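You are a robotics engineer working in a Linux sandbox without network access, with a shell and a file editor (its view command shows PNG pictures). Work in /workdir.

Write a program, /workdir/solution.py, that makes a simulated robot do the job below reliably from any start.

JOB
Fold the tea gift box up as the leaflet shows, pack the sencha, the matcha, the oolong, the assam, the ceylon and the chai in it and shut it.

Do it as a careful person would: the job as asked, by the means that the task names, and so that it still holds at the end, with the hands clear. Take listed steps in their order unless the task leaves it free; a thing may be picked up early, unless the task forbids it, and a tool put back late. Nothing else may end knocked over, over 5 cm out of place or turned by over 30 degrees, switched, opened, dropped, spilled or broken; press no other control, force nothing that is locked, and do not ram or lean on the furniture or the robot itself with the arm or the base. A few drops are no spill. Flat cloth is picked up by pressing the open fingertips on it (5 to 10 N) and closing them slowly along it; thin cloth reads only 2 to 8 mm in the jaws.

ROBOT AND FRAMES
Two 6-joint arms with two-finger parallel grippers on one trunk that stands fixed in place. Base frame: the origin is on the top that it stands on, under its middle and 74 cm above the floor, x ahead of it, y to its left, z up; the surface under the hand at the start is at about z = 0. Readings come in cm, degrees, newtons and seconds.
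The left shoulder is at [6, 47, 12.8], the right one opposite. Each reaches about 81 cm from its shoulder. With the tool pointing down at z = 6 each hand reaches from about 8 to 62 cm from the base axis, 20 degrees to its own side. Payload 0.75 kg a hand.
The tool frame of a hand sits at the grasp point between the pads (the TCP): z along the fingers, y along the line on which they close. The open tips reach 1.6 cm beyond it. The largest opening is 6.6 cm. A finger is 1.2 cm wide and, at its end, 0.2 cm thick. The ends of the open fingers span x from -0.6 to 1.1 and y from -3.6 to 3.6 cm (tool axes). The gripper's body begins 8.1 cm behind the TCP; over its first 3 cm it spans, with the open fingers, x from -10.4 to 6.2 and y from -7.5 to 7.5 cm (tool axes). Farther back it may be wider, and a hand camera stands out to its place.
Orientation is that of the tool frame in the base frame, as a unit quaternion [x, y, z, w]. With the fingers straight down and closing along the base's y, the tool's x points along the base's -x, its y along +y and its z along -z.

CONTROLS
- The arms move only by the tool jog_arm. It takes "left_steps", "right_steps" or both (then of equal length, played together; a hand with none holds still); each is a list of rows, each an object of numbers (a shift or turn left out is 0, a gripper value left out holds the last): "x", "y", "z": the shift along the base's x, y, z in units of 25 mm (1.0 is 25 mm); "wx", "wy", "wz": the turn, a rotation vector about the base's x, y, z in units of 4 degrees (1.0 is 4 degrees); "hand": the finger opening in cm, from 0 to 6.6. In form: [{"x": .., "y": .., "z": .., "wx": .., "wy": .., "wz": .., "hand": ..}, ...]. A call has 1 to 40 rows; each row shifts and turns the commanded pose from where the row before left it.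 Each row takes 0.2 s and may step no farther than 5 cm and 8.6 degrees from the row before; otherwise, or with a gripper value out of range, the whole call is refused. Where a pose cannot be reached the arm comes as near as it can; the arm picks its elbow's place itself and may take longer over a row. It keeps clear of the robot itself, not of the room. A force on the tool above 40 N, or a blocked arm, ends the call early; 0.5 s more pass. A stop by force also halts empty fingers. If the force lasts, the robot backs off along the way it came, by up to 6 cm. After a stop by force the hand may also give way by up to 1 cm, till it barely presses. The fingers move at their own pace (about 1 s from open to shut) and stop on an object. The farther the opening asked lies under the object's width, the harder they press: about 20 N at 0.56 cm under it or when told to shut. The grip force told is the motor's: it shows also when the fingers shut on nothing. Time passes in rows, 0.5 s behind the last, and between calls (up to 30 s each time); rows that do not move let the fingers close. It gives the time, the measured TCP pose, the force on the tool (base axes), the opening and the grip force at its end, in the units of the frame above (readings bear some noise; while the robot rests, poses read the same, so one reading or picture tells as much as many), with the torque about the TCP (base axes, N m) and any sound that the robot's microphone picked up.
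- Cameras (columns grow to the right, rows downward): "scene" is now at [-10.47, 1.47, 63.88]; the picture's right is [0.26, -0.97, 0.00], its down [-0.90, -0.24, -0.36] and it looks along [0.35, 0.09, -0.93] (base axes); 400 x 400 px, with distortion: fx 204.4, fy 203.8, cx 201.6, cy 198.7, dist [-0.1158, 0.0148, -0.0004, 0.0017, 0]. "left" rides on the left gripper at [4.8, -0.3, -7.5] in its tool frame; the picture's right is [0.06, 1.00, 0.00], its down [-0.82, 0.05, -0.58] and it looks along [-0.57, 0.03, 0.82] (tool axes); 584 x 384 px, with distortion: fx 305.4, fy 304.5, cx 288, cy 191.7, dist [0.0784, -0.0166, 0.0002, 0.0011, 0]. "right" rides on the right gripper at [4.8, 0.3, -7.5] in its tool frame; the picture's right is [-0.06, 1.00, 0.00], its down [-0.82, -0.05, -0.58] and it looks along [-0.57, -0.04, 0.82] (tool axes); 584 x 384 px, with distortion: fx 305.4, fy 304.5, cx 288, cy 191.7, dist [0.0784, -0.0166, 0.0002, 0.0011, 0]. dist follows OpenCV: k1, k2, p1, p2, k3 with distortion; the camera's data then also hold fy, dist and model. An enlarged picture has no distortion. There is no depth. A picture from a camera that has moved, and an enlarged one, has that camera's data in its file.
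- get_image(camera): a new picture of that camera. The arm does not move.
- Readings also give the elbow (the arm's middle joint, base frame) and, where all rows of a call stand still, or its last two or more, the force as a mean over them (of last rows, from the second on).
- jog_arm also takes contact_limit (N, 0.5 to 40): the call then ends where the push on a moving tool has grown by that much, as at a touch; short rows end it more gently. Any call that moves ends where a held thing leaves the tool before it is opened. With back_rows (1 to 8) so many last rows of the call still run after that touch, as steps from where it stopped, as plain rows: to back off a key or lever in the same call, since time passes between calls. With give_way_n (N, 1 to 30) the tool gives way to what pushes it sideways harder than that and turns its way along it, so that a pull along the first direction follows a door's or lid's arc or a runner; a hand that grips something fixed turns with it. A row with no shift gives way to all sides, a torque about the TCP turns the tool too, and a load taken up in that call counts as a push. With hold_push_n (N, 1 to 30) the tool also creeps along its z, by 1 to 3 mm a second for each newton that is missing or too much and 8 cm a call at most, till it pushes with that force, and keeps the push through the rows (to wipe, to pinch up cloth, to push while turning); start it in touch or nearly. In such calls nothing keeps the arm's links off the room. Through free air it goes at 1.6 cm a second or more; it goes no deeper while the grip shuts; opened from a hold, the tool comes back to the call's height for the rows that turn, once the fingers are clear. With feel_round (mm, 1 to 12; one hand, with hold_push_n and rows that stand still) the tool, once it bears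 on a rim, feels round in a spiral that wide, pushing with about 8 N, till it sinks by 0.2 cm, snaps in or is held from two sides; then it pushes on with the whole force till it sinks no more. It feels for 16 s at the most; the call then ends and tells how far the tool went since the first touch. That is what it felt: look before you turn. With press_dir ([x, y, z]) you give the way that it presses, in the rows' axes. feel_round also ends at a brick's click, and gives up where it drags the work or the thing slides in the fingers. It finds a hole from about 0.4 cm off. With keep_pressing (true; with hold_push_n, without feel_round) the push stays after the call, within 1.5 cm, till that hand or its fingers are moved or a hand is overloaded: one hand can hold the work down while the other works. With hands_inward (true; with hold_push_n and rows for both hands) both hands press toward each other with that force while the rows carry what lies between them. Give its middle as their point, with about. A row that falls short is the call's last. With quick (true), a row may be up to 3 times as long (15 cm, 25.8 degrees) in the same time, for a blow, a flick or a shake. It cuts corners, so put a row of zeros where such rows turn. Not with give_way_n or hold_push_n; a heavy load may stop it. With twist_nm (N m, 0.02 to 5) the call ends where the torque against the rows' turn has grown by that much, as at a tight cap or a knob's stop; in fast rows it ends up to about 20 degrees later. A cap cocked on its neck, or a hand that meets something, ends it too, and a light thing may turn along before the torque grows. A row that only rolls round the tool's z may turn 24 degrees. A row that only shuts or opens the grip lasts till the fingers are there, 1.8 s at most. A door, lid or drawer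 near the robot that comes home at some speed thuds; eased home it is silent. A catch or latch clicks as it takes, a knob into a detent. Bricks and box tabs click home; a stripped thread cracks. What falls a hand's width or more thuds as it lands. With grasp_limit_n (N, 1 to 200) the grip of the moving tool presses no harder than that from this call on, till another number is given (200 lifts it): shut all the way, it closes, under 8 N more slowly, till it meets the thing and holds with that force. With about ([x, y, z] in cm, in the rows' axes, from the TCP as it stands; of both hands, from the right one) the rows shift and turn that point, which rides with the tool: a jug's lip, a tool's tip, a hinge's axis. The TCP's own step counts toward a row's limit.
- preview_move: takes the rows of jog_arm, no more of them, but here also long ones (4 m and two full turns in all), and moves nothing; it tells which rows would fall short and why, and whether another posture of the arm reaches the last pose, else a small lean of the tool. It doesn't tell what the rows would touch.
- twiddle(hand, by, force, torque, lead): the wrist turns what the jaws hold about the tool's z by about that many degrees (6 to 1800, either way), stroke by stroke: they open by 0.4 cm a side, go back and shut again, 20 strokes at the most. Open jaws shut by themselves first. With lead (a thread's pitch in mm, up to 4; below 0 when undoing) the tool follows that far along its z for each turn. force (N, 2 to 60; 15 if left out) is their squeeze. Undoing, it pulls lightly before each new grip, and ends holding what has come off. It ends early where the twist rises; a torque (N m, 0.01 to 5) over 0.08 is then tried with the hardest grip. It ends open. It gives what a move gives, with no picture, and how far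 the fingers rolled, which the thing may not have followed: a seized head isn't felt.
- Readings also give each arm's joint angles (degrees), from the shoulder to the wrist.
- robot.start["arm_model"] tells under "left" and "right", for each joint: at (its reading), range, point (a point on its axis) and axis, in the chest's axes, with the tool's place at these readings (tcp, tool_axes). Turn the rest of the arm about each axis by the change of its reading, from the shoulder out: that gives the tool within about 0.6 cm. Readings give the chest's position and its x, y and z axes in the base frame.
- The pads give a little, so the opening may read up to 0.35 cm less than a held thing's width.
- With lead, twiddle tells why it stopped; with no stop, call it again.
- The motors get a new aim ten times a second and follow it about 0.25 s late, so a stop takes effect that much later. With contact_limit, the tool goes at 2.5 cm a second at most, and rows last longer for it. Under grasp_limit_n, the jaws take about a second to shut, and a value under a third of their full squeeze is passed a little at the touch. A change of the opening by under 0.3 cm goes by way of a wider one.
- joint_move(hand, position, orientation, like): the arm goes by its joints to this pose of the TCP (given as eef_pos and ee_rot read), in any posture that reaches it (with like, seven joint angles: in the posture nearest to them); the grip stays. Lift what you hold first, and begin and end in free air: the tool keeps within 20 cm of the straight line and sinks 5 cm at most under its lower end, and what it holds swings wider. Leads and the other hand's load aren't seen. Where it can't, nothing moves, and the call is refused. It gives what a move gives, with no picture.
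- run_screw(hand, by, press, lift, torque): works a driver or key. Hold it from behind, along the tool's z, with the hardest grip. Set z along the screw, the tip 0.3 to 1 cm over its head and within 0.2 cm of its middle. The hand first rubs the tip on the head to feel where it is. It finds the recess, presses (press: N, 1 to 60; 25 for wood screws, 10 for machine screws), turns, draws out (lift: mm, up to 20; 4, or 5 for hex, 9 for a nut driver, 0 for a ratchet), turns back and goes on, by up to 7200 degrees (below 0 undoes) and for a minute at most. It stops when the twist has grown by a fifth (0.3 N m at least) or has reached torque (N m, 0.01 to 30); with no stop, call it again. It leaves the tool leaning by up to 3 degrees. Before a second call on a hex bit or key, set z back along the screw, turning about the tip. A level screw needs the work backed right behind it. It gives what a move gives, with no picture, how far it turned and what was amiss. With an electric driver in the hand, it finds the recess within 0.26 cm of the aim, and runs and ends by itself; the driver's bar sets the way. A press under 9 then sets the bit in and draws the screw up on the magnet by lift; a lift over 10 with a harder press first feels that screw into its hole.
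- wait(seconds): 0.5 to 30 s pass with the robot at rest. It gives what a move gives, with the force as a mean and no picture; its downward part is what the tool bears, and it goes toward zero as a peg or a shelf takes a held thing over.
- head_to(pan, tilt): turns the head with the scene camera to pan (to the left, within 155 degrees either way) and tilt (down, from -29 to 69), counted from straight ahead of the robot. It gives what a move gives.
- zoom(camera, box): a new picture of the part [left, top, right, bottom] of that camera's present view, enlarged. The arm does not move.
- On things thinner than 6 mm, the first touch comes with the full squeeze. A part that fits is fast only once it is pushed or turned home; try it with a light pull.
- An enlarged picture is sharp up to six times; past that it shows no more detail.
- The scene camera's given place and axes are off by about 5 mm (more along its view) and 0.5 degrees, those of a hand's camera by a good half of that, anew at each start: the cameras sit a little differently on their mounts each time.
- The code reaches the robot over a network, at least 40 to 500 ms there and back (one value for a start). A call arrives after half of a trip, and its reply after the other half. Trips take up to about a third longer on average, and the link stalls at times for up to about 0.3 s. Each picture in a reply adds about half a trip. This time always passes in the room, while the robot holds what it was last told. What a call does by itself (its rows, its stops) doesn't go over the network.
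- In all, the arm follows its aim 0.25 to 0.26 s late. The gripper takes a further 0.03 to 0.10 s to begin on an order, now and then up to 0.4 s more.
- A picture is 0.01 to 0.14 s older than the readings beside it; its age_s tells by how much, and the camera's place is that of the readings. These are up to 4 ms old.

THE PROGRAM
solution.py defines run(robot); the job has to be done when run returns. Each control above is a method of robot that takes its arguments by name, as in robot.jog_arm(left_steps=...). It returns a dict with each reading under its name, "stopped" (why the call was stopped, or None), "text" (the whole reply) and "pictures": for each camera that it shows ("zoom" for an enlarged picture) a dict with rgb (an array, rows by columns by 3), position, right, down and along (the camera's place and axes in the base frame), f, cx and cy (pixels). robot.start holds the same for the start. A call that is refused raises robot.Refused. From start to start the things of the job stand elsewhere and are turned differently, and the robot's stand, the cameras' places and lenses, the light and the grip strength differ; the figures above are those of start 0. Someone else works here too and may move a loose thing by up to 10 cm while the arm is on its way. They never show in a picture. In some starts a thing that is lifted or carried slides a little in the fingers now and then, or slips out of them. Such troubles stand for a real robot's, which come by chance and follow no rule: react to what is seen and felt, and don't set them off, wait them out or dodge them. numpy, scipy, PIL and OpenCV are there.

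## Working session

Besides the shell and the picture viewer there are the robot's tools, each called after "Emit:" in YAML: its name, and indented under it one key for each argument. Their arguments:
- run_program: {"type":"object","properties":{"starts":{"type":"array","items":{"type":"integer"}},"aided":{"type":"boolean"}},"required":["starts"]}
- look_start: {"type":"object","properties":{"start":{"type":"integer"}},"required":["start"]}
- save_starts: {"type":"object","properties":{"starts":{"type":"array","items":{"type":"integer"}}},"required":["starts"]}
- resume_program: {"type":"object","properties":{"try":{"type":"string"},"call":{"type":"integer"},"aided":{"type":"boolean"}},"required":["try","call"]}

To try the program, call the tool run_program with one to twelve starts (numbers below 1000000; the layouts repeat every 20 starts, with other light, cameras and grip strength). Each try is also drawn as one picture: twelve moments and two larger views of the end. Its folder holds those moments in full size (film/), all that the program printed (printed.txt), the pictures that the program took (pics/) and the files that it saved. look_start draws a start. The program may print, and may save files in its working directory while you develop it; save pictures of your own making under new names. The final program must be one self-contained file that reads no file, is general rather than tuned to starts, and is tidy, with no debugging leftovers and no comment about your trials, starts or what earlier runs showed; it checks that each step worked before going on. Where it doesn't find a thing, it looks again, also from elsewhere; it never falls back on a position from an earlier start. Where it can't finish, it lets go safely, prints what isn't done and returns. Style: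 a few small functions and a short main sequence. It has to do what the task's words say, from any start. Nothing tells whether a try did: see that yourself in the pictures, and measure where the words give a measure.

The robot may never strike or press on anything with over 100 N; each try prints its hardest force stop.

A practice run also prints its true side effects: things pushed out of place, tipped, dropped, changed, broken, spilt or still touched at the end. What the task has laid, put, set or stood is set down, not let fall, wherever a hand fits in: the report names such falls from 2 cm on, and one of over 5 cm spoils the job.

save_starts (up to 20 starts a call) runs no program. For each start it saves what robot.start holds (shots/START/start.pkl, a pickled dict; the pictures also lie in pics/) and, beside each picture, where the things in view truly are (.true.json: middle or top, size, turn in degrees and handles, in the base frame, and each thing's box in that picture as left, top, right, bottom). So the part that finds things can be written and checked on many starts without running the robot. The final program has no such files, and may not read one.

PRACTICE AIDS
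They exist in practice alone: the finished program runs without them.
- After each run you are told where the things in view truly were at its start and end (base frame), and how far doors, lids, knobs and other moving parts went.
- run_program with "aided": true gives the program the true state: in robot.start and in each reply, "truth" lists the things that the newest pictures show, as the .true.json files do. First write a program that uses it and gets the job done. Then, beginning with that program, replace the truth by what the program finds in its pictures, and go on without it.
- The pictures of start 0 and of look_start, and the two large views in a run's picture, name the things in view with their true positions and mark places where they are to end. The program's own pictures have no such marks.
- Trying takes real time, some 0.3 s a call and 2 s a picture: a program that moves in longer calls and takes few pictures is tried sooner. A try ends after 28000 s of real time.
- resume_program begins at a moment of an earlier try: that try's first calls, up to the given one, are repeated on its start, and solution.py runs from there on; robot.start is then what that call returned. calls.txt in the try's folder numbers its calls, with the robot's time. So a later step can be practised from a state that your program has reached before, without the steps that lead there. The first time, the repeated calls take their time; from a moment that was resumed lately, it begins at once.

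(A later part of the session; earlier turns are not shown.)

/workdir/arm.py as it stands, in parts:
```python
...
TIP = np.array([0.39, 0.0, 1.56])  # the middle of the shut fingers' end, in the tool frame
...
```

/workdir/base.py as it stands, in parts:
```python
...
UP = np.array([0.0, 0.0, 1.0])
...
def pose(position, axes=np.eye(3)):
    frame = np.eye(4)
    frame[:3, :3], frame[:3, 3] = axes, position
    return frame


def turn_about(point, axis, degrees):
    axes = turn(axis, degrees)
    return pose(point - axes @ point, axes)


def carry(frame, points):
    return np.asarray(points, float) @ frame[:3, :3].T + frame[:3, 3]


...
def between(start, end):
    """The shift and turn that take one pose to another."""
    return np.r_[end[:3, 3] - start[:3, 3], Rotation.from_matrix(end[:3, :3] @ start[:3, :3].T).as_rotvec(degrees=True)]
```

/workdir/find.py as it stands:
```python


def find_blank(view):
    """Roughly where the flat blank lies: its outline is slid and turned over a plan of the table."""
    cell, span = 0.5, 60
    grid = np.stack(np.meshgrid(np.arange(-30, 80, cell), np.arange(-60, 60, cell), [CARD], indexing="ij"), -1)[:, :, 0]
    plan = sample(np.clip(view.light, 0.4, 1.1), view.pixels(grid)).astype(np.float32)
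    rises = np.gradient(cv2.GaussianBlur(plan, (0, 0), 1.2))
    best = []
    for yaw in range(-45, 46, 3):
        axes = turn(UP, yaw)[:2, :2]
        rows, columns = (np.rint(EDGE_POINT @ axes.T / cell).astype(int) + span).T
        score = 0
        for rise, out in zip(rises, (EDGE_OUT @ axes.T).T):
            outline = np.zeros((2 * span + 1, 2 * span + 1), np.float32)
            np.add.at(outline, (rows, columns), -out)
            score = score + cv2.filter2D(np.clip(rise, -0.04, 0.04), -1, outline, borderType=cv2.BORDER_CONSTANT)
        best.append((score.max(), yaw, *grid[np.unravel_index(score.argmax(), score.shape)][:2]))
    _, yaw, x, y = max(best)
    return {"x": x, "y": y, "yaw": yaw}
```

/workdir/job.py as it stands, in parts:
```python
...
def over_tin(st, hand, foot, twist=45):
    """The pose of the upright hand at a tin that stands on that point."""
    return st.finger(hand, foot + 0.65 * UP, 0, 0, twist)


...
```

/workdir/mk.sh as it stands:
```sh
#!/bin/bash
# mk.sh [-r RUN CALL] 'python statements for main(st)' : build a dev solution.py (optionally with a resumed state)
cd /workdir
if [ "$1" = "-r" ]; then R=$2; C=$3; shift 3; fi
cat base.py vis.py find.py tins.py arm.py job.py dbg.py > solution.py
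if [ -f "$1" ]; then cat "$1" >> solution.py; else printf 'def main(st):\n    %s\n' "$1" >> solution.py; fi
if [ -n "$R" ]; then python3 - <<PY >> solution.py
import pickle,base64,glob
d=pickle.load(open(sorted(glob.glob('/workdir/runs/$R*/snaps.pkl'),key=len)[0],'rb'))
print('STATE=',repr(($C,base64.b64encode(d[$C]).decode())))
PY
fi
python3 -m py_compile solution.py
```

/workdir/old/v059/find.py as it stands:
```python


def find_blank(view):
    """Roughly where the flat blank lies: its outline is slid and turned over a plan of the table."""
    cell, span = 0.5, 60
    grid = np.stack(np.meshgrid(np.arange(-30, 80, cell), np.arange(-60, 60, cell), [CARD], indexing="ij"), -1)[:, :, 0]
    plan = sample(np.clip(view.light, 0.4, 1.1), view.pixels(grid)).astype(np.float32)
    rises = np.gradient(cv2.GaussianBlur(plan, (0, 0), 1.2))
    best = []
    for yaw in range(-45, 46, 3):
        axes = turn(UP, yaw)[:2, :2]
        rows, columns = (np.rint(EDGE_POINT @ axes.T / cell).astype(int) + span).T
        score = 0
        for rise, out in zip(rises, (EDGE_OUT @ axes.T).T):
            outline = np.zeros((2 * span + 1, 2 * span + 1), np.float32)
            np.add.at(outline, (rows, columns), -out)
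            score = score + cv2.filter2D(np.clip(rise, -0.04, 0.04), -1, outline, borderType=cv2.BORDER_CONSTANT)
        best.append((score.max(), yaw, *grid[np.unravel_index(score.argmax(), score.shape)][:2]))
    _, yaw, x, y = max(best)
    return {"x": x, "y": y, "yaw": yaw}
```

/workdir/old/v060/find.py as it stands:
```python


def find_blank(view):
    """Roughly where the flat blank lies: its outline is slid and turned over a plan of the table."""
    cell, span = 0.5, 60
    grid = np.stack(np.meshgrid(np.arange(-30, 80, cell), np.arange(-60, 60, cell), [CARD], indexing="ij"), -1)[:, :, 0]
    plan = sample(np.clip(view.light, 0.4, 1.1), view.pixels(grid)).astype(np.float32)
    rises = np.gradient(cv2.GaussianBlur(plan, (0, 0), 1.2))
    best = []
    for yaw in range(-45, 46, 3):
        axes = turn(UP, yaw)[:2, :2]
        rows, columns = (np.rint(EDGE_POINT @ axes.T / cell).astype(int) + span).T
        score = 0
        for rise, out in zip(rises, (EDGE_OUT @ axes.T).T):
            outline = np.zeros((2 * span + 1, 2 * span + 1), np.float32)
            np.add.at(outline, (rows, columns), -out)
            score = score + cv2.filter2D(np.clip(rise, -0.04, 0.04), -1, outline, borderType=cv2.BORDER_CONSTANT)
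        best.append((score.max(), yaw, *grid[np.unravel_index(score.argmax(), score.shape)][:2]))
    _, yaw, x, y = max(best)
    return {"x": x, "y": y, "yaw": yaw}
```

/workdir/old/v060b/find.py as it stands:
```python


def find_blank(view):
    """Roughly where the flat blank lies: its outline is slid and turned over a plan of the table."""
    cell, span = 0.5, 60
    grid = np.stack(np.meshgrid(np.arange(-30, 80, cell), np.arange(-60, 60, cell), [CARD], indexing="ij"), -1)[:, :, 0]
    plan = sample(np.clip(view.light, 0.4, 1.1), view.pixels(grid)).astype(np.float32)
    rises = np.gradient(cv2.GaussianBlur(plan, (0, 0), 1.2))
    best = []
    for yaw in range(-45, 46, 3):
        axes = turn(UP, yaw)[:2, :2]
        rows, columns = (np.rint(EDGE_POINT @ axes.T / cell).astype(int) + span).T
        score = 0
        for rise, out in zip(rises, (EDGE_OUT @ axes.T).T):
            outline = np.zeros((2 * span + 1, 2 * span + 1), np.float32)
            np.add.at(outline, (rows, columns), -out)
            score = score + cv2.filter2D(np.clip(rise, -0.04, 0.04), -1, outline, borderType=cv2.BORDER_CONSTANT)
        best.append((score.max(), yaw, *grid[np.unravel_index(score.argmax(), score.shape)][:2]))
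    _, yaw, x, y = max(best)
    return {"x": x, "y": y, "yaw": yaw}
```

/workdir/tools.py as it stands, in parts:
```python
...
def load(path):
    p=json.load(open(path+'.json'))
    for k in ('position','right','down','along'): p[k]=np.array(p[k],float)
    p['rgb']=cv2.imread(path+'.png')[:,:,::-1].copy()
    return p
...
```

```bash
cd /workdir && python3 - <<'E'
import json,glob
for k in range(20):
    f=glob.glob(f'shots/{k}/pics/*scene*.true.json')
    if not f: continue
    T=json.load(open(f[0])); T=T if isinstance(T,list) else T.get('things',T)
    print(k,' '.join(f"{t['name'][:3]}({t['centre'][0]:.1f},{t['centre'][1]:.1f})" for t in T if 'centre' in t and not t['name'].startswith('tea gift box ')))
E
cat fake.py; cat summ.py sec.py; grep -h -m2 "body" runs/061*/log.txt | head
```

```text
0 tea(16.6,12.4) sen(3.8,29.4) mat(5.5,-12.2) ool(11.9,30.7) ass(12.4,-15.6) cey(22.6,30.3) cha(21.3,-9.7) ora(41.0,52.3)
1 tea(16.7,9.0) sen(6.4,29.3) mat(4.8,-11.7) ool(15.0,28.7) ass(11.3,-13.6) cey(24.8,28.7) cha(21.3,-14.9) ora(41.0,52.3) box(52.8,10.9)
2 tea(16.7,5.4) sen(5.3,26.4) mat(4.4,-10.5) ool(12.0,27.4) ass(10.9,-14.1) cey(23.8,27.2) cha(21.9,-13.2)
3 tea(16.7,10.5) sen(2.3,25.8) mat(7.5,-11.5) ool(14.7,29.8) ass(13.6,-12.5) cey(22.4,29.1) cha(23.2,-11.6) ora(41.0,52.3) tea(16.4,70.5)
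4 tea(17.0,12.6) sen(3.3,30.6) mat(4.3,-11.2) ool(14.0,30.2) ass(11.0,-11.3) cey(22.3,29.3) cha(19.3,-9.5) ora(41.0,52.3) box(52.7,6.8)
5 tea(16.5,7.5) sen(4.4,29.5) mat(6.1,-16.0) ool(11.8,29.3) ass(13.6,-16.3) cey(22.0,29.3) cha(24.0,-9.5) ora(41.0,52.3) tea(16.4,70.5)
6 tea(16.9,10.7) sen(3.0,26.8) mat(3.5,-14.9) ool(11.7,28.1) ass(12.5,-12.1) cey(19.5,28.7) cha(23.7,-11.3) ora(41.0,52.3) box(52.9,7.5)
7 tea(16.6,5.7) sen(3.4,27.6) mat(5.9,-13.3) ool(10.5,30.5) ass(14.9,-16.3) cey(24.3,29.9) cha(23.1,-14.2) box(52.6,9.5) ora(41.0,52.3)
8 tea(17.1,5.5) sen(2.6,26.2) mat(3.7,-11.7) ool(10.8,28.7) ass(14.5,-12.0) cey(19.0,29.8) cha(21.1,-15.9) ora(41.0,52.3) box(53.1,8.2)
9 tea(16.4,7.4) sen(3.7,28.0) mat(4.8,-10.9) ool(12.0,28.9) ass(11.6,-16.1) cey(19.9,25.7) cha(24.8,-14.8) ora(41.0,52.3) box(52.5,9.5)
10 tea(16.5,8.0) sen(5.9,25.7) mat(2.5,-12.1) ool(15.5,25.8) ass(12.7,-16.4) cey(23.2,29.3) cha(19.8,-10.7) ora(41.0,52.3) tea(16.4,70.5)
11 tea(17.5,3.8) sen(7.2,28.4) mat(3.5,-15.3) ool(13.8,29.3) ass(13.1,-15.5) cey(19.6,28.6) cha(21.5,-15.5) box(53.3,-1.3)
12 tea(16.9,8.3) sen(6.3,29.7) mat(6.0,-10.7) ool(14.6,30.6) ass(14.5,-9.8) cey(20.7,26.6) cha(22.0,-12.4) box(52.8,4.2)
13 tea(16.5,4.8) sen(5.3,27.3) mat(2.6,-10.8) ool(12.5,29.1) ass(10.7,-16.1) cey(19.4,29.3) cha(24.0,-14.8)
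14 tea(16.9,9.9) sen(2.6,27.0) mat(3.1,-9.6) ool(12.0,29.4) ass(13.9,-14.5) cey(21.6,30.4) cha(22.4,-12.3) ora(41.0,52.3) box(53.1,9.5)
15 tea(16.7,6.9) sen(6.7,29.8) mat(3.1,-14.5) ool(12.9,30.8) ass(14.2,-16.1) cey(23.2,27.3) cha(23.3,-11.9) ora(41.0,52.3) box(52.5,12.7)
16 tea(17.1,9.4) sen(7.4,27.8) mat(3.7,-16.4) ool(13.0,26.1) ass(14.3,-10.9) cey(22.3,29.2) cha(24.1,-11.7) box(53.2,6.5)
17 tea(17.0,3.1) sen(6.6,30.2) mat(3.5,-13.8) ool(15.3,30.8) ass(10.5,-14.8) cey(22.1,26.4) cha(19.9,-14.0) box(53.1,6.1)
18 tea(16.5,8.5) sen(3.8,27.6) mat(3.8,-13.7) ool(15.2,26.7) ass(14.8,-14.3) cey(21.3,30.8) cha(22.7,-16.1) ora(41.0,52.3) tea(16.4,70.5)
19 tea(17.0,12.0) sen(4.1,28.8) mat(4.3,-9.8) ool(11.0,30.8) ass(13.5,-10.3) cey(24.2,29.9) cha(23.3,-10.5) ora(41.0,52.3) box(53.2,11.8)
"""kinematic stand-in for the robot with clearance checks: fake.py START... (uses solution.py)"""
import pickle,numpy as np,sys,os,json,inspect
from scipy.spatial.transform import Rotation
from scipy.spatial import cKDTree
class Refused(Exception): pass
def blk(x,y,z,n=(3,3,3)): return np.stack(np.meshgrid(*[np.linspace(*r,k) for r,k in zip((x,y,z),n)]),-1).reshape(-1,3)
def cloud(w):
    P=[]
    for s in (1,-1):
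        for t in np.linspace(0,1,8):
            z=1.56-7.2*t; P.append(blk((-.1-2.3*t,.88+1.2*t),(w/2+.7*t,w/2+.2+3.05*t),(z,z),(2,2,1))*[1,s,1])
        P.append(blk((-1.5,2),(w/2+.7,w/2+4.2),(-6.5,-8.1),(2,2,2))*[1,s,1])
    P+=[blk((-2.5,3.2),(-5.2,5.2),(-8.1,-11),(3,6,2)),blk((-10.4,-3),(-2.2,2.2),(-8.1,-12.5),(4,3,3)),blk((3,6.2),(-2,2),(-7.5,-10),(2,3,2)),blk((-2.8,2.8),(-2.8,2.8),(-12,-21),(2,2,5))]
    return np.vstack(P)
class Fake:
    Refused=Refused
    def __init__(s,S,n=1):
        s.S=S; s.start=pickle.load(open(f'/workdir/shots/{n}/start.pkl','rb')); T=json.load(open(f'/workdir/shots/{n}/pics/000_scene.true.json'))['things']
        s.box=S.true_state(T); s.tins={t['name']:np.array(t['centre']) for t in T if t['name'] in('sencha','matcha','oolong','assam','ceylon','chai')}
        s.F0=np.linalg.inv(S.panel_frames(s.box)['floor'])
        s.r=dict(s.start); s.r['text']=''; s.r['heard']='click, click'; s.arms={h:S.Arm(h,s.start) for h in S.SIDE}; s.t=0; s.held=None; s.trail=[]; s.warn={}; s.all={}
    def note(s,k,v,lim):
        if v<lim: s.warn[k]=min(v,s.warn.get(k,1e9))
    def set(s,h,T):
        a=s.arms[h]; q=a.solve(T,a.joints); A=a.chain(q)[0]; e=s.S.between(A,T)
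        s.note(h+' UNREACHED',-np.abs(e).max(),-.1); s.note(h+' jump',-np.abs(q-a.joints).max(),-22)
        s.note(h+' q5',q[4],18); s.note(h+' limit',np.minimum(q-a.range[:,0],a.range[:,1]-q).min(),8)
        a.aim=T; a.joints=q; s.r[h+'_eef_pos']=list(A[:3,3]); s.r[h+'_ee_rot']=list(Rotation.from_matrix(A[:3,:3]).as_quat()); s.r[h+'_joint angles']=list(np.insert(q,2,0))
    def check(s,goals):
        C={}
        for h in s.arms:
            T=goals[h]; w=s.r[h+'_width']; L=cloud(w); C[h]=P=s.S.carry(T,L)
            s.note(h+' table',P[(L[:,2]<-1)&(P[:,0]>-3),2].min(initial=9),.6)
            for k,c in s.tins.items():
                if k==getattr(s,'held',None): continue
                if s.t>60 and c[1]>20: c=np.array([c[0],max(c[1],29.5-.25*c[0])])
                s.note(h+' '+k,np.maximum(np.linalg.norm(P[:,:2]-c[:2],axis=1)-1.9,P[:,2]-1.9).min(),.2)
            B=s.S.carry(s.F0,P); m=(np.abs(B[:,1])<21)&(B[:,2]<27); s.note(h+' leaflet',((26.5-B[m,0])*.81+B[m,2]*.59).min(initial=9),1.5)
            t=np.clip(P[:,2]/60,0,1); s.note(h+' pole',(np.hypot(P[:,0]+14*t,P[:,1])-np.where(P[:,2]<3,4.5,2.5)).min(),3.5)
        s.note('hands',cKDTree(C['left']).query(C['right'])[0].min(),2.)
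    def reply(s):
        s.r['time_s']=round(s.t,1)
        if s.warn:
            fr=[f for f in inspect.stack() if f.filename.endswith('solution.py') and f.function not in('move','call','<lambda>','settle')]
            key='<'.join(f'{f.function}:{f.lineno}' for f in fr[:2] if f.function not in('main','run','g'))
            print(' ',key,' '.join(f'{k} {v:.1f};' for k,v in s.warn.items())); s.warn={}
        return dict(s.r)
    def jog_arm(s,left_steps=None,right_steps=None,**k):
        n=len(left_steps or right_steps); assert n<=40
        for i in range(n):
            for h,rows in (('left',left_steps),('right',right_steps)):
                if not rows: continue
                row=rows[i]; assert len(rows)==n
                v=np.array([row.get(k,0) for k in ('x','y','z','wx','wy','wz')])*[2.5,2.5,2.5,4,4,4]
                assert np.linalg.norm(v[:3])<=5 and np.linalg.norm(v[3:])<=8.6
                a=s.arms[h]; s.set(h,s.S.nudge(v,a.aim[:3,3])@a.aim)
                if 'hand' in row:
                    s.r[h+'_width']=row['hand']; p=s.S.carry(a.aim,s.S.TIP)
                    if row['hand']>4 and getattr(s,'held',None): s.tins[s.held]=p*[1,1,0]; s.held=None
                    for k,c in s.survey(None).items():
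                        if row['hand']==0 and s.t>300 and np.linalg.norm(c-p)<1.2: s.held=k; s.r[h+'_width']=3.6
            s.check({h:a.aim for h,a in s.arms.items()})
        s.t+=.2*n+.8
        return s.reply()
    def joint_move(s,hand,position,orientation,**k):
        s.arms[hand].joints=s.arms[hand].solve(s.S.pose(position,Rotation.from_quat(orientation).as_matrix()),s.arms[hand].joints)
        s.set(hand,s.S.pose(position,Rotation.from_quat(orientation).as_matrix())); s.t+=2; return s.reply()
    def zoom(s,**k): s.t+=1.2; return s.reply()|{'pictures':{'zoom':s.start['pictures']['scene']}}
    def get_image(s,**k): s.t+=1.2; return s.reply()
    def survey(s,st):
        return {k:np.array([c[0],max(c[1],29.5-.25*c[0]) if c[1]>20 else c[1],0]) for k,c in s.tins.items()}
    def __getattr__(s,n): return lambda **k: s.reply()
if __name__=='__main__':
    sys.path.insert(0,'/workdir'); import solution as S
    os.makedirs('/tmp/f',exist_ok=True); os.chdir('/tmp/f')
    S.fit_box=lambda view,state,loose,spread=None,pivot=None:(state,np.eye(4),(200,200),np.eye(6+len(loose))*1e-3)
    S.STIFFNESS=S.STIFFNESS*1e4; S.LAG=S.LAG*0; init=S.Arm.__init__
    def init2(a,*x): init(a,*x); a.sag=a.sag*0
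    S.Arm.__init__=init2; S.find_discs=lambda v,m,*a:[(1,np.array(m,float),np.zeros(2))]; S.STATE=None; S.FAKE=True
    for n in sys.argv[1:] or [1]:
        open('log.txt','w'); print('start',n); f=Fake(S,int(n)); S.find_blank=lambda v:{k:f.box[k] for k in('x','y','yaw')}; S.fake=f; S.run(f); print('time %.0f'%f.t, [l for l in open('log.txt') if 'FAIL' in l])
"""summ.py RUN [from-step]: per start, the steps with the truth after them"""
import sys,glob,re
for d in sorted(glob.glob(f'/workdir/runs/{int(sys.argv[1]):03d}_*')):
    print('##',d.split('/')[-1]); out=[]; state={}
    AB={'lift_ear':'lift','wedge_side':'wedge','straighten_ear':'str','fold_side':'side','fold_front_ear':'fear','sweep_back_ear':'bear','raise_front':'raise','roll_front':'roll','lock_front':'lock','raise_back':'back','fold_flap':'flap','fold_wing':'wing','shut_lid':'shut','pack_tin':'tin'}
    for l in open(d+'/log.txt'):
        l=l.rstrip()
        if l.startswith('=='):
            w=l.split()
            if w[1] in('pick_tin','set_tin_down'): continue
            out.append(' ['+AB.get(w[1],w[1])+(' '+w[2][:2] if w[1]=='pack_tin' else '')+w[-1]+']')
        elif l.startswith('!!'): out.append('!'+l.split(':')[1][:22])
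        elif 'STOP' in l and 'left the tool' not in l: out.append('STOP')
        elif ' look BAD' in l or 'survey BAD' in l: out.append('BAD'+l.split()[0])
        elif l.startswith(('FAILURE','DONE')): out.append(l)
    print(' '.join(out))
"""sec.py RUN STARTS step [nth] : prints the log section(s) of a step"""
import sys,glob,re
run,starts,step=int(sys.argv[1]),sys.argv[2].split(','),sys.argv[3]; nth=sys.argv[4].split(',') if len(sys.argv)>4 else None
for s in starts:
  for d in sorted(glob.glob(f'/workdir/runs/{run:03d}_start{s}')):
    print('##',d.split('/')[-1]); on=False; k=0
    for l in open(d+'/log.txt'):
        if l.startswith('=='):
            on=bool(re.search(step,l)); k+=on; on=on and (nth is None or str(k) in nth)
        if on and ' cal ' not in l: print(re.sub(r'\s+\| off\s+\| unseen\s*$','',re.sub(r' \d+s ',' ',l.rstrip()).replace(' | unseen',' |u')).rstrip(' |u')[:190])
  TEXT ["right hand out of reach, approached as far as the arm can: row 2 (row 2: the arm would meet the robot's body; short by 0.8 cm and 0.0 degrees)"]
  TEXT ["right hand out of reach, approached as far as the arm can: row 2 (row 2: the arm would meet the robot's body; short by 0.8 cm and 0.0 degrees)"]
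  TEXT ["left hand out of reach, approached as far as the arm can: row 2 (row 2: the arm would meet the robot's body; short by 1.0 cm and 0.0 degrees)"]
  TEXT ["left hand out of reach, approached as far as the arm can: row 1 (row 1: the arm would meet the robot's body; short by 0.5 cm and 0.0 degrees)"]
  TEXT ["right hand out of reach, approached as far as the arm can: row 8 (row 8: the arm would meet the robot's body; short by 0.4 cm and 3.0 degrees)"]
  TEXT ["right hand out of reach, approached as far as the arm can: row 9 (row 9: the arm would meet the robot's body; short by 0.6 cm and 7.0 degrees)"]
  TEXT ["right hand out of reach, approached as far as the arm can: row 9 (row 9: the arm would meet the robot's body; short by 0.5 cm and 2.0 degrees)"]
  TEXT ["right hand out of reach, approached as far as the arm can: row 12 (row 12: the arm would meet the robot's body; short by 0.4 cm and 0.0 degrees)"]
```

```bash
cd /workdir && cat > e3.py <<'E'
def main(st):
    st.box.update(x=13.4,y=10,yaw=-5)
    R=st.robot.robot
    def rows(hand,poses):
        arm=st.arms[hand]; aims=[arm.aim]+poses
        return [dict(zip(("x","y","z","wx","wy","wz"),(between(a,b)/[2.5,2.5,2.5,4,4,4]).tolist())) for a,b in zip(aims,aims[1:])]
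    first=True
    for hand,feet in (('left',[(2.3,25.8),(3.3,30.6),(2.5,34),(7,31),(0,30)]),('right',[(3.1,-9.6),(2.5,-12),(4.3,-9.8),(3,-16),(6,-7),(2,-22)])):
        for f in feet:
            for lean in (0,15,-15):
                out=''
                for twist in range(-30,121,30):
                    g=over_tin(st,hand,np.array([*f,0.]),twist); g=turn_about(carry(g,TIP),g[:3,1],lean)@g
                    r=R.preview_move(**{hand+'_steps':rows(hand,[pose(7*UP)@g,pose(3*UP)@g,g])})
                    bad='short' in r['text']
                    if first or (bad and first is not None): print({k:v for k,v in r.items() if k!='pictures'}); first=None if bad else False
                    out+=' X' if 'body' in r['text'] else ' s' if bad else ' .'
                print(hand,f,lean,out)
E
./mk.sh e3.py
```

```text
(no output)
```

Emit:
run_program:
  starts: [4]

```text
start 4: the program ran to its end; ended at 32 s after 198 calls; force stops 0; side effects: none; picture: runs/062_start4/film.png
truly, at the start (base frame, cm): tea gift box middle [17.0, 12.6, 0.2], turned -99.0 degrees; sencha middle [3.3, 30.6, 1.0], turned -120.0 degrees; tea gift box inside top [17.2, 12.6, 0.3], turned -99.0 degrees; matcha middle [4.3, -11.2, 1.0], turned -93.0 degrees; oolong middle [14.0, 30.2, 1.0], turned -107.0 degrees; assam middle [11.0, -11.3, 1.0], turned -81.0 degrees; ceylon middle [22.3, 29.3, 1.0], turned -107.0 degrees; chai middle [19.3, -9.5, 1.0], turned -67.0 degrees; orange t-shirt middle [41.0, 52.3, 2.2], its own corners (two of the hem, then the upper outer ends) [[38.7, 57.3, 0.3], [41.6, 51.9, 0.2], [34.8, 49.1, 0.1], [52.5, 56.7, 0.2]], the middle of its top edge [44.5, 47.8, 0.2], 22% lying open; tea gift box left lid wing middle [35.9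, 19.1, 0.2], turned to 0.0 degrees (shut 90.0, open 0.0); tea gift box left back ear middle [27.4, 21.5, 0.2], turned to 0.0 degrees (shut 90.0, open 0.0); tea gift box left side middle [18.7, 22.9, 0.2], turned to -0.0 degrees (shut 90.0, open 0.0); box leaflet middle [52.7, 6.8, 13.4], turned -99.0 degrees; tea gift box lid middle [34.1, 9.8, 0.2], turned to 0.0 degrees (shut 90.0, open 0.0); tea gift box back wall middle [25.8, 11.2, 0.2], turned to 0.0 degrees (shut 90.0, open 0.0); tea gift box lid flap middle [42.0, 8.6, 0.2], turned to -0.1 degrees (shut 90.0, open 0.0)
truly, at the end (base frame, cm): tea gift box middle [17.0, 12.6, 0.2], turned -99.0 degrees; sencha middle [3.3, 30.6, 1.0], turned -120.0 degrees; tea gift box inside top [17.2, 12.6, 0.3], turned -99.0 degrees; matcha middle [4.3, -11.2, 1.0], turned -93.0 degrees; oolong middle [14.0, 30.2, 1.0], turned -107.0 degrees; assam middle [11.0, -11.3, 1.0], turned -81.0 degrees; ceylon middle [22.3, 29.3, 1.0], turned -107.0 degrees; chai middle [19.3, -9.5, 1.0], turned -67.0 degrees; orange t-shirt middle [41.0, 52.3, 2.2], its own corners (two of the hem, then the upper outer ends) [[38.7, 57.3, 0.3], [41.6, 51.9, 0.2], [34.8, 49.1, 0.1], [52.5, 56.7, 0.2]], the middle of its top edge [44.5, 47.8, 0.2], 22% lying open; tea gift box left lid wing middle [35.9, 19.1, 0.2], turned to 0.0 degrees (shut 90.0, open 0.0); tea gift box left back ear middle [27.4, 21.5, 0.2], turned to 0.0 degrees (shut 90.0, open 0.0); tea gift box left side middle [18.7, 22.9, 0.2], turned to -0.0 degrees (shut 90.0, open 0.0); box leaflet middle [52.7, 6.8, 13.4], turned -99.0 degrees; tea gift box lid middle [34.1, 9.8, 0.2], turned to 0.0 degrees (shut 90.0, open 0.0); tea gift box back wall middle [25.8, 11.2, 0.2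], turned to 0.0 degrees (shut 90.0, open 0.0); tea gift box lid flap middle [42.0, 8.6, 0.2], turned to -0.1 degrees (shut 90.0, open 0.0)
truly, parts that move: tea gift box left lid wing turns from 90 (shut) to 0 (open) degrees: 0 at the start, 0 to 0 on the way, 0 at the end; tea gift box left back ear turns from 90 (shut) to 0 (open) degrees: 0 at the start, 0 to 0 on the way, 0 at the end; tea gift box left side turns from 90 (shut) to 0 (open) degrees: -0 at the start, -0 to -0 on the way, -0 at the end; tea gift box lid turns from 90 (shut) to 0 (open) degrees: 0 at the start, 0 to 0 on the way, 0 at the end; tea gift box back wall turns from 90 (shut) to 0 (open) degrees: 0 at the start, 0 to 0 on the way, 0 at the end; tea gift box lid flap turns from 90 (shut) to 0 (open) degrees: -0.1 at the start, -0.1 to -0.1 on the way, -0.1 at the end
{'stopped': None, 'text': 'every row is in reach', 'every row is in reach': ''}
left (2.3, 25.8) 0  . . . . . .
left (2.3, 25.8) 15  . . . . . .
left (2.3, 25.8) -15  . . . . . .
{'stopped': None, 'text': "left hand would fall short: row 2, 3 (row 2: the arm would meet the robot's body; short by 1.2 cm and 0.0 degrees; no clear posture reaches the last pose from here; it does with the tool turned by [14.0, 6.0, 0.0] degrees about the base axes)", 'left hand would fall short': "row 2, 3 (row 2: the arm would meet the robot's body; short by 1.2 cm and 0.0 degrees; no clear posture reaches the last pose from here; it does with the tool turned by [14.0, 6.0, 0.0] degrees about the base axes)"}
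left (3.3, 30.6) 0  X X X . . .
left (3.3, 30.6) 15  X X . . . .
left (3.3, 30.6) -15  X X X X X X
left (2.5, 34) 0  X X X X . X
left (2.5, 34) 15  X X X X . .
left (2.5, 34) -15  X X X X X X
left (7, 31) 0  X X X . . X
left (7, 31) 15  X X . . . .
left (7, 31) -15  X X X X X X
left (0, 30) 0  . . . . . .
left (0, 30) 15  X . . . . .
left (0, 30) -15  . . X X X X
right (3.1, -9.6) 0  . X X . . X
right (3.1, -9.6) 15  . . X X . X
right (3.1, -9.6) -15  . X . . . .
right (2.5, -12) 0  . . . . . X
right (2.5, -12) 15  . . . . X X
right (2.5, -12) -15  . . . . . .
right (4.3, -9.8) 0  . . . . . X
right (4.3, -9.8) 15  . . . X . X
right (4.3, -9.8) -15  . X . . . .
right (3, -16) 0  . . . . . .
right (3, -16) 15  . . . . . X
right (3, -16) -15  . . . . . .
right (6, -7) 0  . . X X X X
right (6, -7) 15  . . X X X X
right (6, -7) -15  X X X X . .
right (2, -22) 0  . . . . . .
right (2, -22) 15  . . . . . .
right (2, -22) -15  . . . . . .
```

```bash
cd /workdir && python3 sec.py 61 3,5,8,16 'shut_lid' 1; python3 sec.py 61 3,5 'fold_flap' 1
```

```text
## 061_start3
== shut_lid right #255
#256  l -5.7,4.1,6.1 e 0.3,0.6,-0.2 F 1,-0,2 | r 17.6,-10.0,2.2 e -0.2,-0.0,1.1 F 0,0,4
#257  l -5.8,4.0,6.0 e 0.2,0.5,-0.4 F 1,5,0
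#258  l -6.0,3.8,6.0 e -0.0,0.3,-0.3 F -1,-1,1
#259  l -6.1,3.6,5.0 e -0.1,0.1,-0.1 F -1,-2,11
#260  r 0.4,-6.0,10.3 e 0.6,-0.0,0.8 F 0,-5,0 | x=14.1 y=9.4 yaw=-3 lid=52
#261  l -5.6,2.3,12.5 e 0.1,-0.2,0.4 F -1,-1,-4 | r -0.1,-6.0,10.0 e 0.2,-0.0,0.8 F 0,-6,0 | x=13.7 yaw=-5 RBE=90
#262  r 0.1,-5.9,10.1 e 0.4,0.1,0.9 F -0,-3,-0 | yaw=-6
#263  r 0.2,-5.8,10.1 e 0.5,0.2,0.9 F 0,-2,0 | lid=51
#264 before flap l -5.6,2.3,12.6 e 0.1,-0.2,0.4 F -0,-0,-3 | r 0.2,-5.8,10.1 e 0.5,0.2,0.9 F 0,-2,0
#265  l -4.5,2.3,9.1 e -0.4,-0.2,0.0 F -2,-1,3 | x=14.4 yaw=-7 flap=81 lid=65
#266 flap pushed l -4.5,2.3,9.1 e -0.4,-0.2,0.0 F -2,-1,3 | r 0.1,-5.8,10.2 e 0.4,0.2,1.0 F -0,-1,0
#267  l -5.2,2.4,5.4 e -0.2,-0.1,0.0 F 0,0,2 | r -1.8,-6.1,6.4 e -0.3,-0.1,-0.2 F 1,1,3 | x=15.2 y=8.8 yaw=-11 flap=62
#268  r -1.9,-6.1,5.8 e -0.3,-0.1,-0.1 F 1,0,5 | flap=49
#269  l -7.8,2.9,8.4 e -0.1,-0.1,0.0 F 0,-1,-4 | lid=83
#270  r -1.9,-6.1,5.0 e -0.2,-0.1,0.1 F 1,2,12 | flap=5 lid=88
#271  r -1.9,-6.1,8.5 e -0.2,-0.1,-0.4 F -0,0,-4 | flap=24 lid=74
#272  l 8.4,24.5,12.4 e -0.1,-0.7,0.4 F -4,0,-1 | r 13.6,-32.8,12.4 e -0.2,-0.3,0.4 F 4,5,0 | LBE=89 lid=49
#273 look BAD (45, 88)  | off x=-0.9 y=0.1 flap=65 lid=42 |u back=91
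## 061_start5
== shut_lid right #257
#258  l -5.8,4.0,6.1 e 0.2,0.5,-0.2 F 0,4,2 | r 17.5,-10.5,1.5 e -0.3,-0.5,0.4 F 2,0,3
#259  l -5.9,3.8,6.0 e 0.1,0.3,-0.3 F -1,0,1
#260  l -6.0,3.7,6.1 e 0.0,0.2,-0.2 F 1,1,1
#261  l -6.2,3.7,5.0 e -0.2,0.2,-0.2 F -0,-3,10
#262  r 0.1,-6.3,9.8 e 0.3,-0.3,0.4 F 1,-6,-1 | x=13.6 y=9.2 yaw=-3 lid=54
#263  l -5.8,2.3,12.3 e -0.0,-0.2,0.1 F -1,-2,-3 | r -0.4,-6.4,9.6 e -0.1,-0.4,0.4 F 0,-5,0 | x=13.2 yaw=-5
#264  r -0.1,-6.1,9.8 e 0.3,-0.1,0.6 F -0,-2,-1 | yaw=-6 lid=52
#265  r 0.1,-6.0,10.0 e 0.4,0.0,0.8 F 0,-6,-1 | lid=50
#266 before flap l -5.7,2.3,12.3 e -0.0,-0.2,0.2 F -2,-4,-3 | r 0.1,-6.0,10.0 e 0.4,0.0,0.8 F 0,-6,-1
#267  l -4.3,2.4,9.1 e -0.2,-0.1,-0.0 F -3,-1,3 | x=14.3 y=9.0 yaw=-7 flap=82 lid=65
#268 flap pushed l -4.3,2.4,9.1 e -0.2,-0.1,-0.0 F -3,-1,3 | r 0.1,-5.9,10.0 e 0.4,0.1,0.8 F -1,-4,-0
#269  l -5.1,2.6,5.2 e -0.1,0.1,-0.2 F -1,-1,2 | r -1.7,-6.1,6.5 e -0.3,-0.1,-0.2 F -0,2,3 | x=15.0 y=8.6 yaw=-12 flap=64
#270  r -1.8,-6.1,6.0 e -0.2,-0.1,0.0 F 0,2,4 | flap=55
#271  l -7.7,3.1,8.3 e 0.0,0.1,-0.0 F -1,-1,-5 | flap=53 lid=82
#272  r -1.9,-6.1,5.0 e -0.2,-0.1,0.1 F 0,3,13 | flap=6 lid=88
#273  r -1.8,-6.0,8.6 e -0.1,-0.0,-0.3 F -0,-0,-4 | flap=27 lid=74
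#274  l 8.3,25.6,12.1 e -0.1,-0.6,0.1 F -3,1,-2 | r 13.0,-31.6,12.1 e -0.1,0.1,0.1 F 4,4,0 | LBE=89 lid=49
#275 look BAD (60, 102)  | off x=-1.3 y=0.3 flap=63 lid=41 |u back=89
## 061_start8
== shut_lid right #250
#251  l -5.7,3.9,6.1 e 0.3,0.4,-0.2 F 1,2,2 | r 17.3,-10.2,1.4 e -0.6,-0.2,0.3 F 1,0,3
#252  l -5.8,3.7,6.1 e 0.2,0.2,-0.2 F 0,2,-0
#253  l -5.9,3.6,6.1 e 0.1,0.1,-0.3 F 1,2,0
#254  l -6.3,3.6,4.9 e -0.3,0.1,-0.2 F -1,-1,6
#255  r 0.1,-6.2,9.7 e 0.3,-0.2,0.3 F -0,-6,1 | y=9.7 yaw=-2 lid=56
#256  l -5.8,2.2,12.8 e -0.0,-0.3,0.6 F -0,-3,-3 | r -0.3,-6.2,9.4 e 0.0,-0.2,0.2 F -1,-7,-1 | x=12.4 yaw=-4 RBE=90
#257  r 0.1,-5.9,9.8 e 0.4,0.1,0.6 F -1,-4,-2 | lid=53
#258  r 0.2,-5.8,9.8 e 0.6,0.2,0.6 F 0,0,0 | yaw=-5
#259 before flap l -5.7,2.1,12.9 e -0.0,-0.4,0.7 F -2,-4,-3 | r 0.2,-5.8,9.8 e 0.6,0.2,0.6 F 0,0,0
#260  l -4.5,2.2,9.4 e -0.4,-0.3,0.3 F -2,0,4 | x=13.0 y=9.5 yaw=-6 flap=81 lid=64
#261 flap pushed l -4.5,2.2,9.4 e -0.4,-0.3,0.3 F -2,0,4 | r -0.0,-5.8,9.9 e 0.4,0.2,0.7 F -0,-1,-0
#262  l -5.3,2.4,5.6 e -0.2,-0.1,0.2 F 1,2,2 | r -1.9,-6.3,6.3 e -0.4,-0.3,-0.4 F 1,1,4 | x=13.8 y=8.9 yaw=-12 flap=61 lid=80
#263  r -2.0,-6.3,5.7 e -0.4,-0.3,-0.3 F 2,-0,6 | flap=45
#264  l -7.8,2.8,8.7 e -0.2,-0.1,0.3 F 0,-1,-4 | lid=84
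#265  r -2.0,-6.2,5.0 e -0.3,-0.2,0.1 F 0,-1,16 | flap=6 lid=88
#266  r -2.1,-6.2,8.3 e -0.4,-0.2,-0.5 F 1,4,-2 | flap=25 lid=74
#267  l 10.0,25.0,12.3 e -0.2,-0.3,0.3 F -4,-0,-2 | r 12.6,-32.9,12.1 e -0.6,-0.2,0.1 F 4,4,-0 | LBE=89 lid=49
#268 look BAD (53, 92)  | off x=-1.1 y=0.2 flap=64 lid=40 |u back=90
## 061_start16
== shut_lid right #251
#252  l -5.8,4.0,6.1 e 0.2,0.5,-0.3 F 1,3,2 | r 17.6,-10.6,1.4 e -0.2,-0.6,0.3 F -1,0,2
#253  l -5.9,3.9,6.1 e 0.1,0.4,-0.3 F 1,3,1
#254  l -6.0,3.8,6.1 e -0.0,0.3,-0.3 F 2,5,1
#255  l -6.3,3.6,4.9 e -0.3,0.1,-0.2 F 1,0,6
#256  r 0.2,-6.2,9.8 e 0.4,-0.2,0.4 F 1,-6,-1 | y=10.1 yaw=-4 lid=54
#257  l -5.8,2.3,12.7 e -0.0,-0.2,0.5 F -0,0,-2 | r -0.2,-6.2,9.6 e 0.2,-0.2,0.4 F 1,-7,1 | x=12.9 yaw=-6 RBE=90
#258  r -0.1,-6.0,9.9 e 0.3,0.0,0.7 F -1,-2,-0 | yaw=-7
#259  r -0.0,-6.0,9.9 e 0.4,0.0,0.7 F -0,-4,-1
#260 before flap l -5.8,2.3,12.7 e -0.0,-0.2,0.5 F -1,-0,-2 | r -0.0,-6.0,9.9 e 0.4,0.0,0.7 F -0,-4,-1
#261  l -4.5,2.3,9.2 e -0.4,-0.2,0.1 F -2,-2,3 | x=13.6 y=9.9 flap=81 lid=63
#262 flap pushed l -4.5,2.3,9.2 e -0.4,-0.2,0.1 F -2,-2,3 | r 0.0,-5.9,9.9 e 0.4,0.1,0.7 F -1,-1,-0
#263  l -5.2,2.4,5.4 e -0.1,-0.1,0.0 F -1,-1,3 | r -1.6,-6.1,6.4 e -0.2,-0.1,-0.3 F 1,-0,4 | x=14.2 y=9.5 yaw=-11 flap=62 lid=79
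#264  r -1.7,-6.1,5.8 e -0.1,-0.1,-0.1 F 0,0,4 | flap=52
#265  l -7.8,3.0,8.5 e -0.1,0.0,0.1 F 0,-1,-4 | lid=83
#266  r -1.8,-6.1,5.0 e -0.1,-0.1,0.1 F 1,-1,11 | flap=6 lid=88
#267  r -1.8,-6.0,8.4 e -0.1,-0.0,-0.5 F -1,0,-4 | x=14.0 yaw=-12 flap=26 lid=74
#268  l 8.5,25.3,12.2 e 0.2,-0.4,0.2 F -5,-0,-2 | r 14.3,-31.9,12.3 e -0.2,0.0,0.3 F 4,5,1 | LBE=89 lid=49
#269 look BAD (52, 97)  | off x=-1.1 y=0.4 yaw=1 flap=63 lid=40 |u back=91
## 061_start3
== fold_flap left #137
#138  r 0.8,-2.5,0.4 e -0.2,0.1,0.1 F 1,3,17
#139  l 21.4,3.7,10.8 e 0.2,-0.3,-1.0 F 11,-6,-0 w3.6
#140  l 21.3,3.8,10.9 e 0.0,-0.2,-0.8 F 10,-6,-0 w0.2 | back=37
#141  l 23.3,4.1,1.8 e 0.2,0.1,-0.2 F 10,-6,-1 w0.2 | flap=98 back=2
#142  r 12.6,-6.2,0.6 e 0.0,-0.0,0.3 F -2,-5,20 | x=14.3 y=9.3 yaw=-5 lid=2 back=9
#143  l 20.7,4.2,2.9 e 0.6,0.2,0.3 F -2,4,3 w3.2 | y=9.1 yaw=-4 flap=109 lid=0
#144 held l 20.7,4.2,2.9 e 0.6,0.2,0.3 F -2,4,3 w3.2
#145  l 22.1,4.1,7.4 e 0.1,0.1,0.2 F -7,5,-1 w3.2 | x=14.0 yaw=-3 flap=62
#146  l 7.6,24.4,12.3 e -0.4,-0.4,0.3 F 5,-2,-1 w3.2 | r 13.6,-33.0,12.4 e -0.0,-0.0,0.4 F 1,3,0 | x=13.8 y=8.7 back=13
#147 look (210, 291)  | off  |u flap=65
## 061_start5
== fold_flap left #139
#140  r 0.6,-2.4,0.4 e -0.4,0.2,0.1 F 0,2,17
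#141  l 21.4,3.8,10.9 e 0.2,-0.2,-0.9 F 11,-5,-2 w3.5
#142  l 21.3,3.8,11.0 e 0.1,-0.2,-0.8 F 1,-2,-1 w0.2 | back=37
#143  l 23.2,4.0,2.0 e 0.2,0.0,-0.1 F 8,-6,0 w0.2 | yaw=-5 flap=98 back=2
#144  r 12.9,-6.0,0.6 e 0.3,0.2,0.3 F 1,-0,20 | y=10.2 yaw=-4 RBE=93 lid=2 back=10
#145  l 20.6,4.3,2.8 e 0.5,0.3,0.3 F -3,5,2 w3.2 | x=13.6 flap=114 lid=0
#146 held l 20.6,4.3,2.8 e 0.5,0.3,0.3 F -3,5,2 w3.2
#147  l 22.0,4.0,7.3 e 0.0,0.0,0.1 F -3,3,-1 w3.2 | y=10.0 flap=64
#148  l 7.8,24.6,12.3 e -0.3,-0.2,0.3 F 6,-2,-1 w3.2 | r 13.9,-32.6,12.6 e 0.2,0.3,0.6 F 4,5,-1 | x=13.3 y=9.7 back=14
#149 look (230, 306)  | off  |u flap=66
```

```bash
cd /workdir && python3 summ.py 61 | cut -c1-900; grep -h -B8 -A3 "STOP.* [0-9][0-9].* N" runs/061_start6/log.txt | grep -v " cal " | cut -c1-200 | head -70
```

```text
## 061_start1
 [wedge#11]  [lift#11]  [lift#17]  [str#30]  [side#34]  [seesaw#42]  [side#54]  [fear#65]  [fear#74]  [raise#83]  [roll#98]  [lock#105]  [bear#116]  [bear#122]  [back#129]  [flap#141]  [wing#151]  [wing#161] BAD#169 BAD#171  [tin se#172] BAD#185 BAD#186 ! the tin isn't in the  ! the tin isn't in the  ! a move was stopped FAILURE a move was stopped
## 061_start10
 [wedge#11]  [lift#11]  [str#24]  [side#28]  [seesaw#36]  [side#48]  [fear#59]  [fear#68]  [fear#75]  [raise#84] STOP ! a move was stopped  [back_off#95]  [raise#99]  [roll#114]  [lock#122]  [bear#135]  [bear#141]  [back#147]  [flap#159]  [wing#169] BAD#178  [wing#178] BAD#189 BAD#191  [tin se#192] BAD#205  [tin ma#206] BAD#219  [tin oo#220] BAD#231  [tin as#232] BAD#245  [tin ce#246] BAD#257  [tin ch#258] BAD#271  [shut#272] BAD#290  [shut#290] BAD#308  [shut#308] BAD#326 FAILURE the lid panel won't fold
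## 061_start12
 [wedge#11]  [lift#11]  [str#25]  [side#29]  [seesaw#38]  [side#50]  [fear#61]  [fear#70]  [raise#79]  [roll#93]  [lock#101]  [bear#114]  [bear#120]  [bear#126]  [back#132]  [flap#144]  [wing#154]  [wing#162]  [tin se#175]  [tin ma#189]  [tin oo#203]  [tin as#215]  [tin ce#229]  [tin ch#241]  [shut#255] BAD#273  [shut#273] BAD#291  [shut#291] FAILURE the lid panel won't fold
## 061_start14
 [wedge#11]  [lift#11]  [str#25]  [side#29]  [seesaw#37]  [side#49]  [fear#60]  [fear#69]  [raise#79]  [roll#93]  [lock#101]  [bear#114]  [bear#120]  [back#127]  [flap#139]  [wing#149]  [wing#158]  [tin se#171]  [tin ma#185] ! a move was stopped ! a move was stopped ! a move was stopped ! a move was stopped FAILURE a move was stopped
## 061_start16
 [wedge#11]  [lift#11]  [str#25]  [side#29]  [seesaw#37]  [side#49]  [fear#60]  [fear#69]  [raise#78] STOP ! a move was stopped  [back_off#89]  [roll#93]  [lock#100]  [bear#113]  [bear#119]  [back#124]  [flap#136]  [wing#147]  [wing#155]  [tin se#169]  [tin ma#183]  [tin oo#197]  [tin as#209]  [tin ce#223]  [tin ch#237]  [shut#251] BAD#269  [shut#269]  [shut#286] FAILURE the lid panel won't fold
## 061_start18
 [wedge#11]  [lift#11]  [str#25]  [side#29]  [seesaw#37]  [side#49]  [fear#60]  [fear#69]  [raise#79] STOP ! a move was stopped  [back_off#90]  [roll#94]  [lock#101]  [bear#114]  [bear#120]  [back#127]  [flap#139]  [wing#149]  [wing#157]  [tin se#169]  [tin ma#183]  [tin oo#197]  [tin as#209]  [tin ce#223]  [tin ch#237]  [shut#251] BAD#269  [shut#269]  [shut#287] BAD#303 FAILURE the lid panel won't fold
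## 061_start3
 [wedge#11]  [lift#11]  [str#25]  [side#29]  [seesaw#37]  [side#49]  [fear#60]  [fear#69]  [raise#79]  [roll#92]  [lock#100]  [bear#113]  [bear#119]  [back#125]  [flap#137]  [wing#147]  [wing#157]  [tin se#171]  [tin ma#185]  [tin oo#199]  [tin as#213]  [tin ce#227]  [tin ch#241]  [shut#255] BAD#273  [shut#273]  [shut#291] FAILURE the lid panel won't fold
## 061_start4
 [wedge#11]  [lift#11]  [str#25]  [side#29]  [seesaw#37]  [side#49]  [fear#60]  [fear#69]  [raise#78]  [roll#93]  [lock#101]  [bear#114]  [bear#120]  [bear#126]  [bear#132]  [back#139]  [flap#151]  [wing#163]  [wing#173] BAD#184  [tin se#187] ! a move was stopped ! a move was stopped ! a move was stopped ! a move was stopped ! a move was stopped ! the sencha can't be p FAILURE the sencha can't be packed
## 061_start5
 [wedge#11]  [lift#11]  [str#25]  [side#29]  [seesaw#37]  [side#49]  [fear#61]  [fear#70]  [raise#79] STOP ! a move was stopped  [back_off#90]  [roll#94]  [lock#102]  [bear#115]  [bear#121]  [back#127]  [flap#139]  [wing#149]  [wing#159]  [tin se#173]  [tin ma#187]  [tin oo#201]  [tin as#215]  [tin ce#229]  [tin ch#243]  [shut#257] BAD#275  [shut#275] BAD#292  [shut#292] BAD#308 FAILURE the lid panel won't fold
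## 061_start6
 [wedge#11]  [lift#11]  [str#25]  [side#29]  [seesaw#37]  [side#49]  [fear#60] ! a move was stopped  [back_off#64]  [fear#68] STOP ! a move was stopped  [back_off#69]  [fear#73] ! a move was stopped  [back_off#77] FAILURE the right front ear panel won't fold
## 061_start7
 [wedge#11]  [lift#11]  [str#24]  [side#28]  [seesaw#37]  [side#49]  [fear#60] ! a move was stopped  [back_off#64]  [fear#68] STOP ! a move was stopped  [back_off#69]  [fear#73] ! a move was stopped  [back_off#77] FAILURE the right front ear panel won't fold
## 061_start8
 [wedge#11]  [lift#11]  [str#24]  [side#28]  [seesaw#36]  [side#48]  [fear#59]  [fear#68]  [raise#77] STOP ! a move was stopped  [back_off#87]  [roll#91]  [lock#98]  [bear#111]  [bear#117]  [back#123]  [flap#135]  [wing#145]  [wing#153]  [tin se#166]  [tin ma#180]  [tin oo#194]  [tin as#208]  [tin ce#222]  [tin ch#236]  [shut#250] BAD#268  [shut#268] BAD#285  [shut#285] BAD#301 FAILURE the lid panel won't fold
#64 132s  r -6.2,-9.7,6.4 e 0.0,0.0,0.0 F -2,14,0 w3.6 | 
!! fold_front_ear right: a move was stopped
== back_off right #64
#65 134s  r -5.2,-8.8,14.7 e 0.3,0.3,0.8 F 3,-13,-3 w5.6 | 
#66 136s  l 15.6,7.4,4.9 e -0.4,0.9,-2.3 F 0,-1,-4 w3.2 | y=15.6 yaw=-13
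#67 143s  l 3.3,20.8,10.4 e -0.6,0.6,-1.6 F 4,-1,-0 w3.2 | r 19.2,-35.8,13.6 e 0.4,0.0,1.6 F 3,6,0 w5.6 | 
#68 look (371, 412)  | off  | unseen RFE=-55 RS=81
== fold_front_ear right #68
  STOP stopped in row 16 (left hand): the force on the tool passed its limit at 50 N (the readings are from after the stop); the commanded pose is now the me
#69 148s  l 13.8,4.1,0.6 e 0.0,0.0,0.0 F 0,-0,1 | x=15.4 y=15.2
!! fold_front_ear right: a move was stopped
== back_off right #69
```

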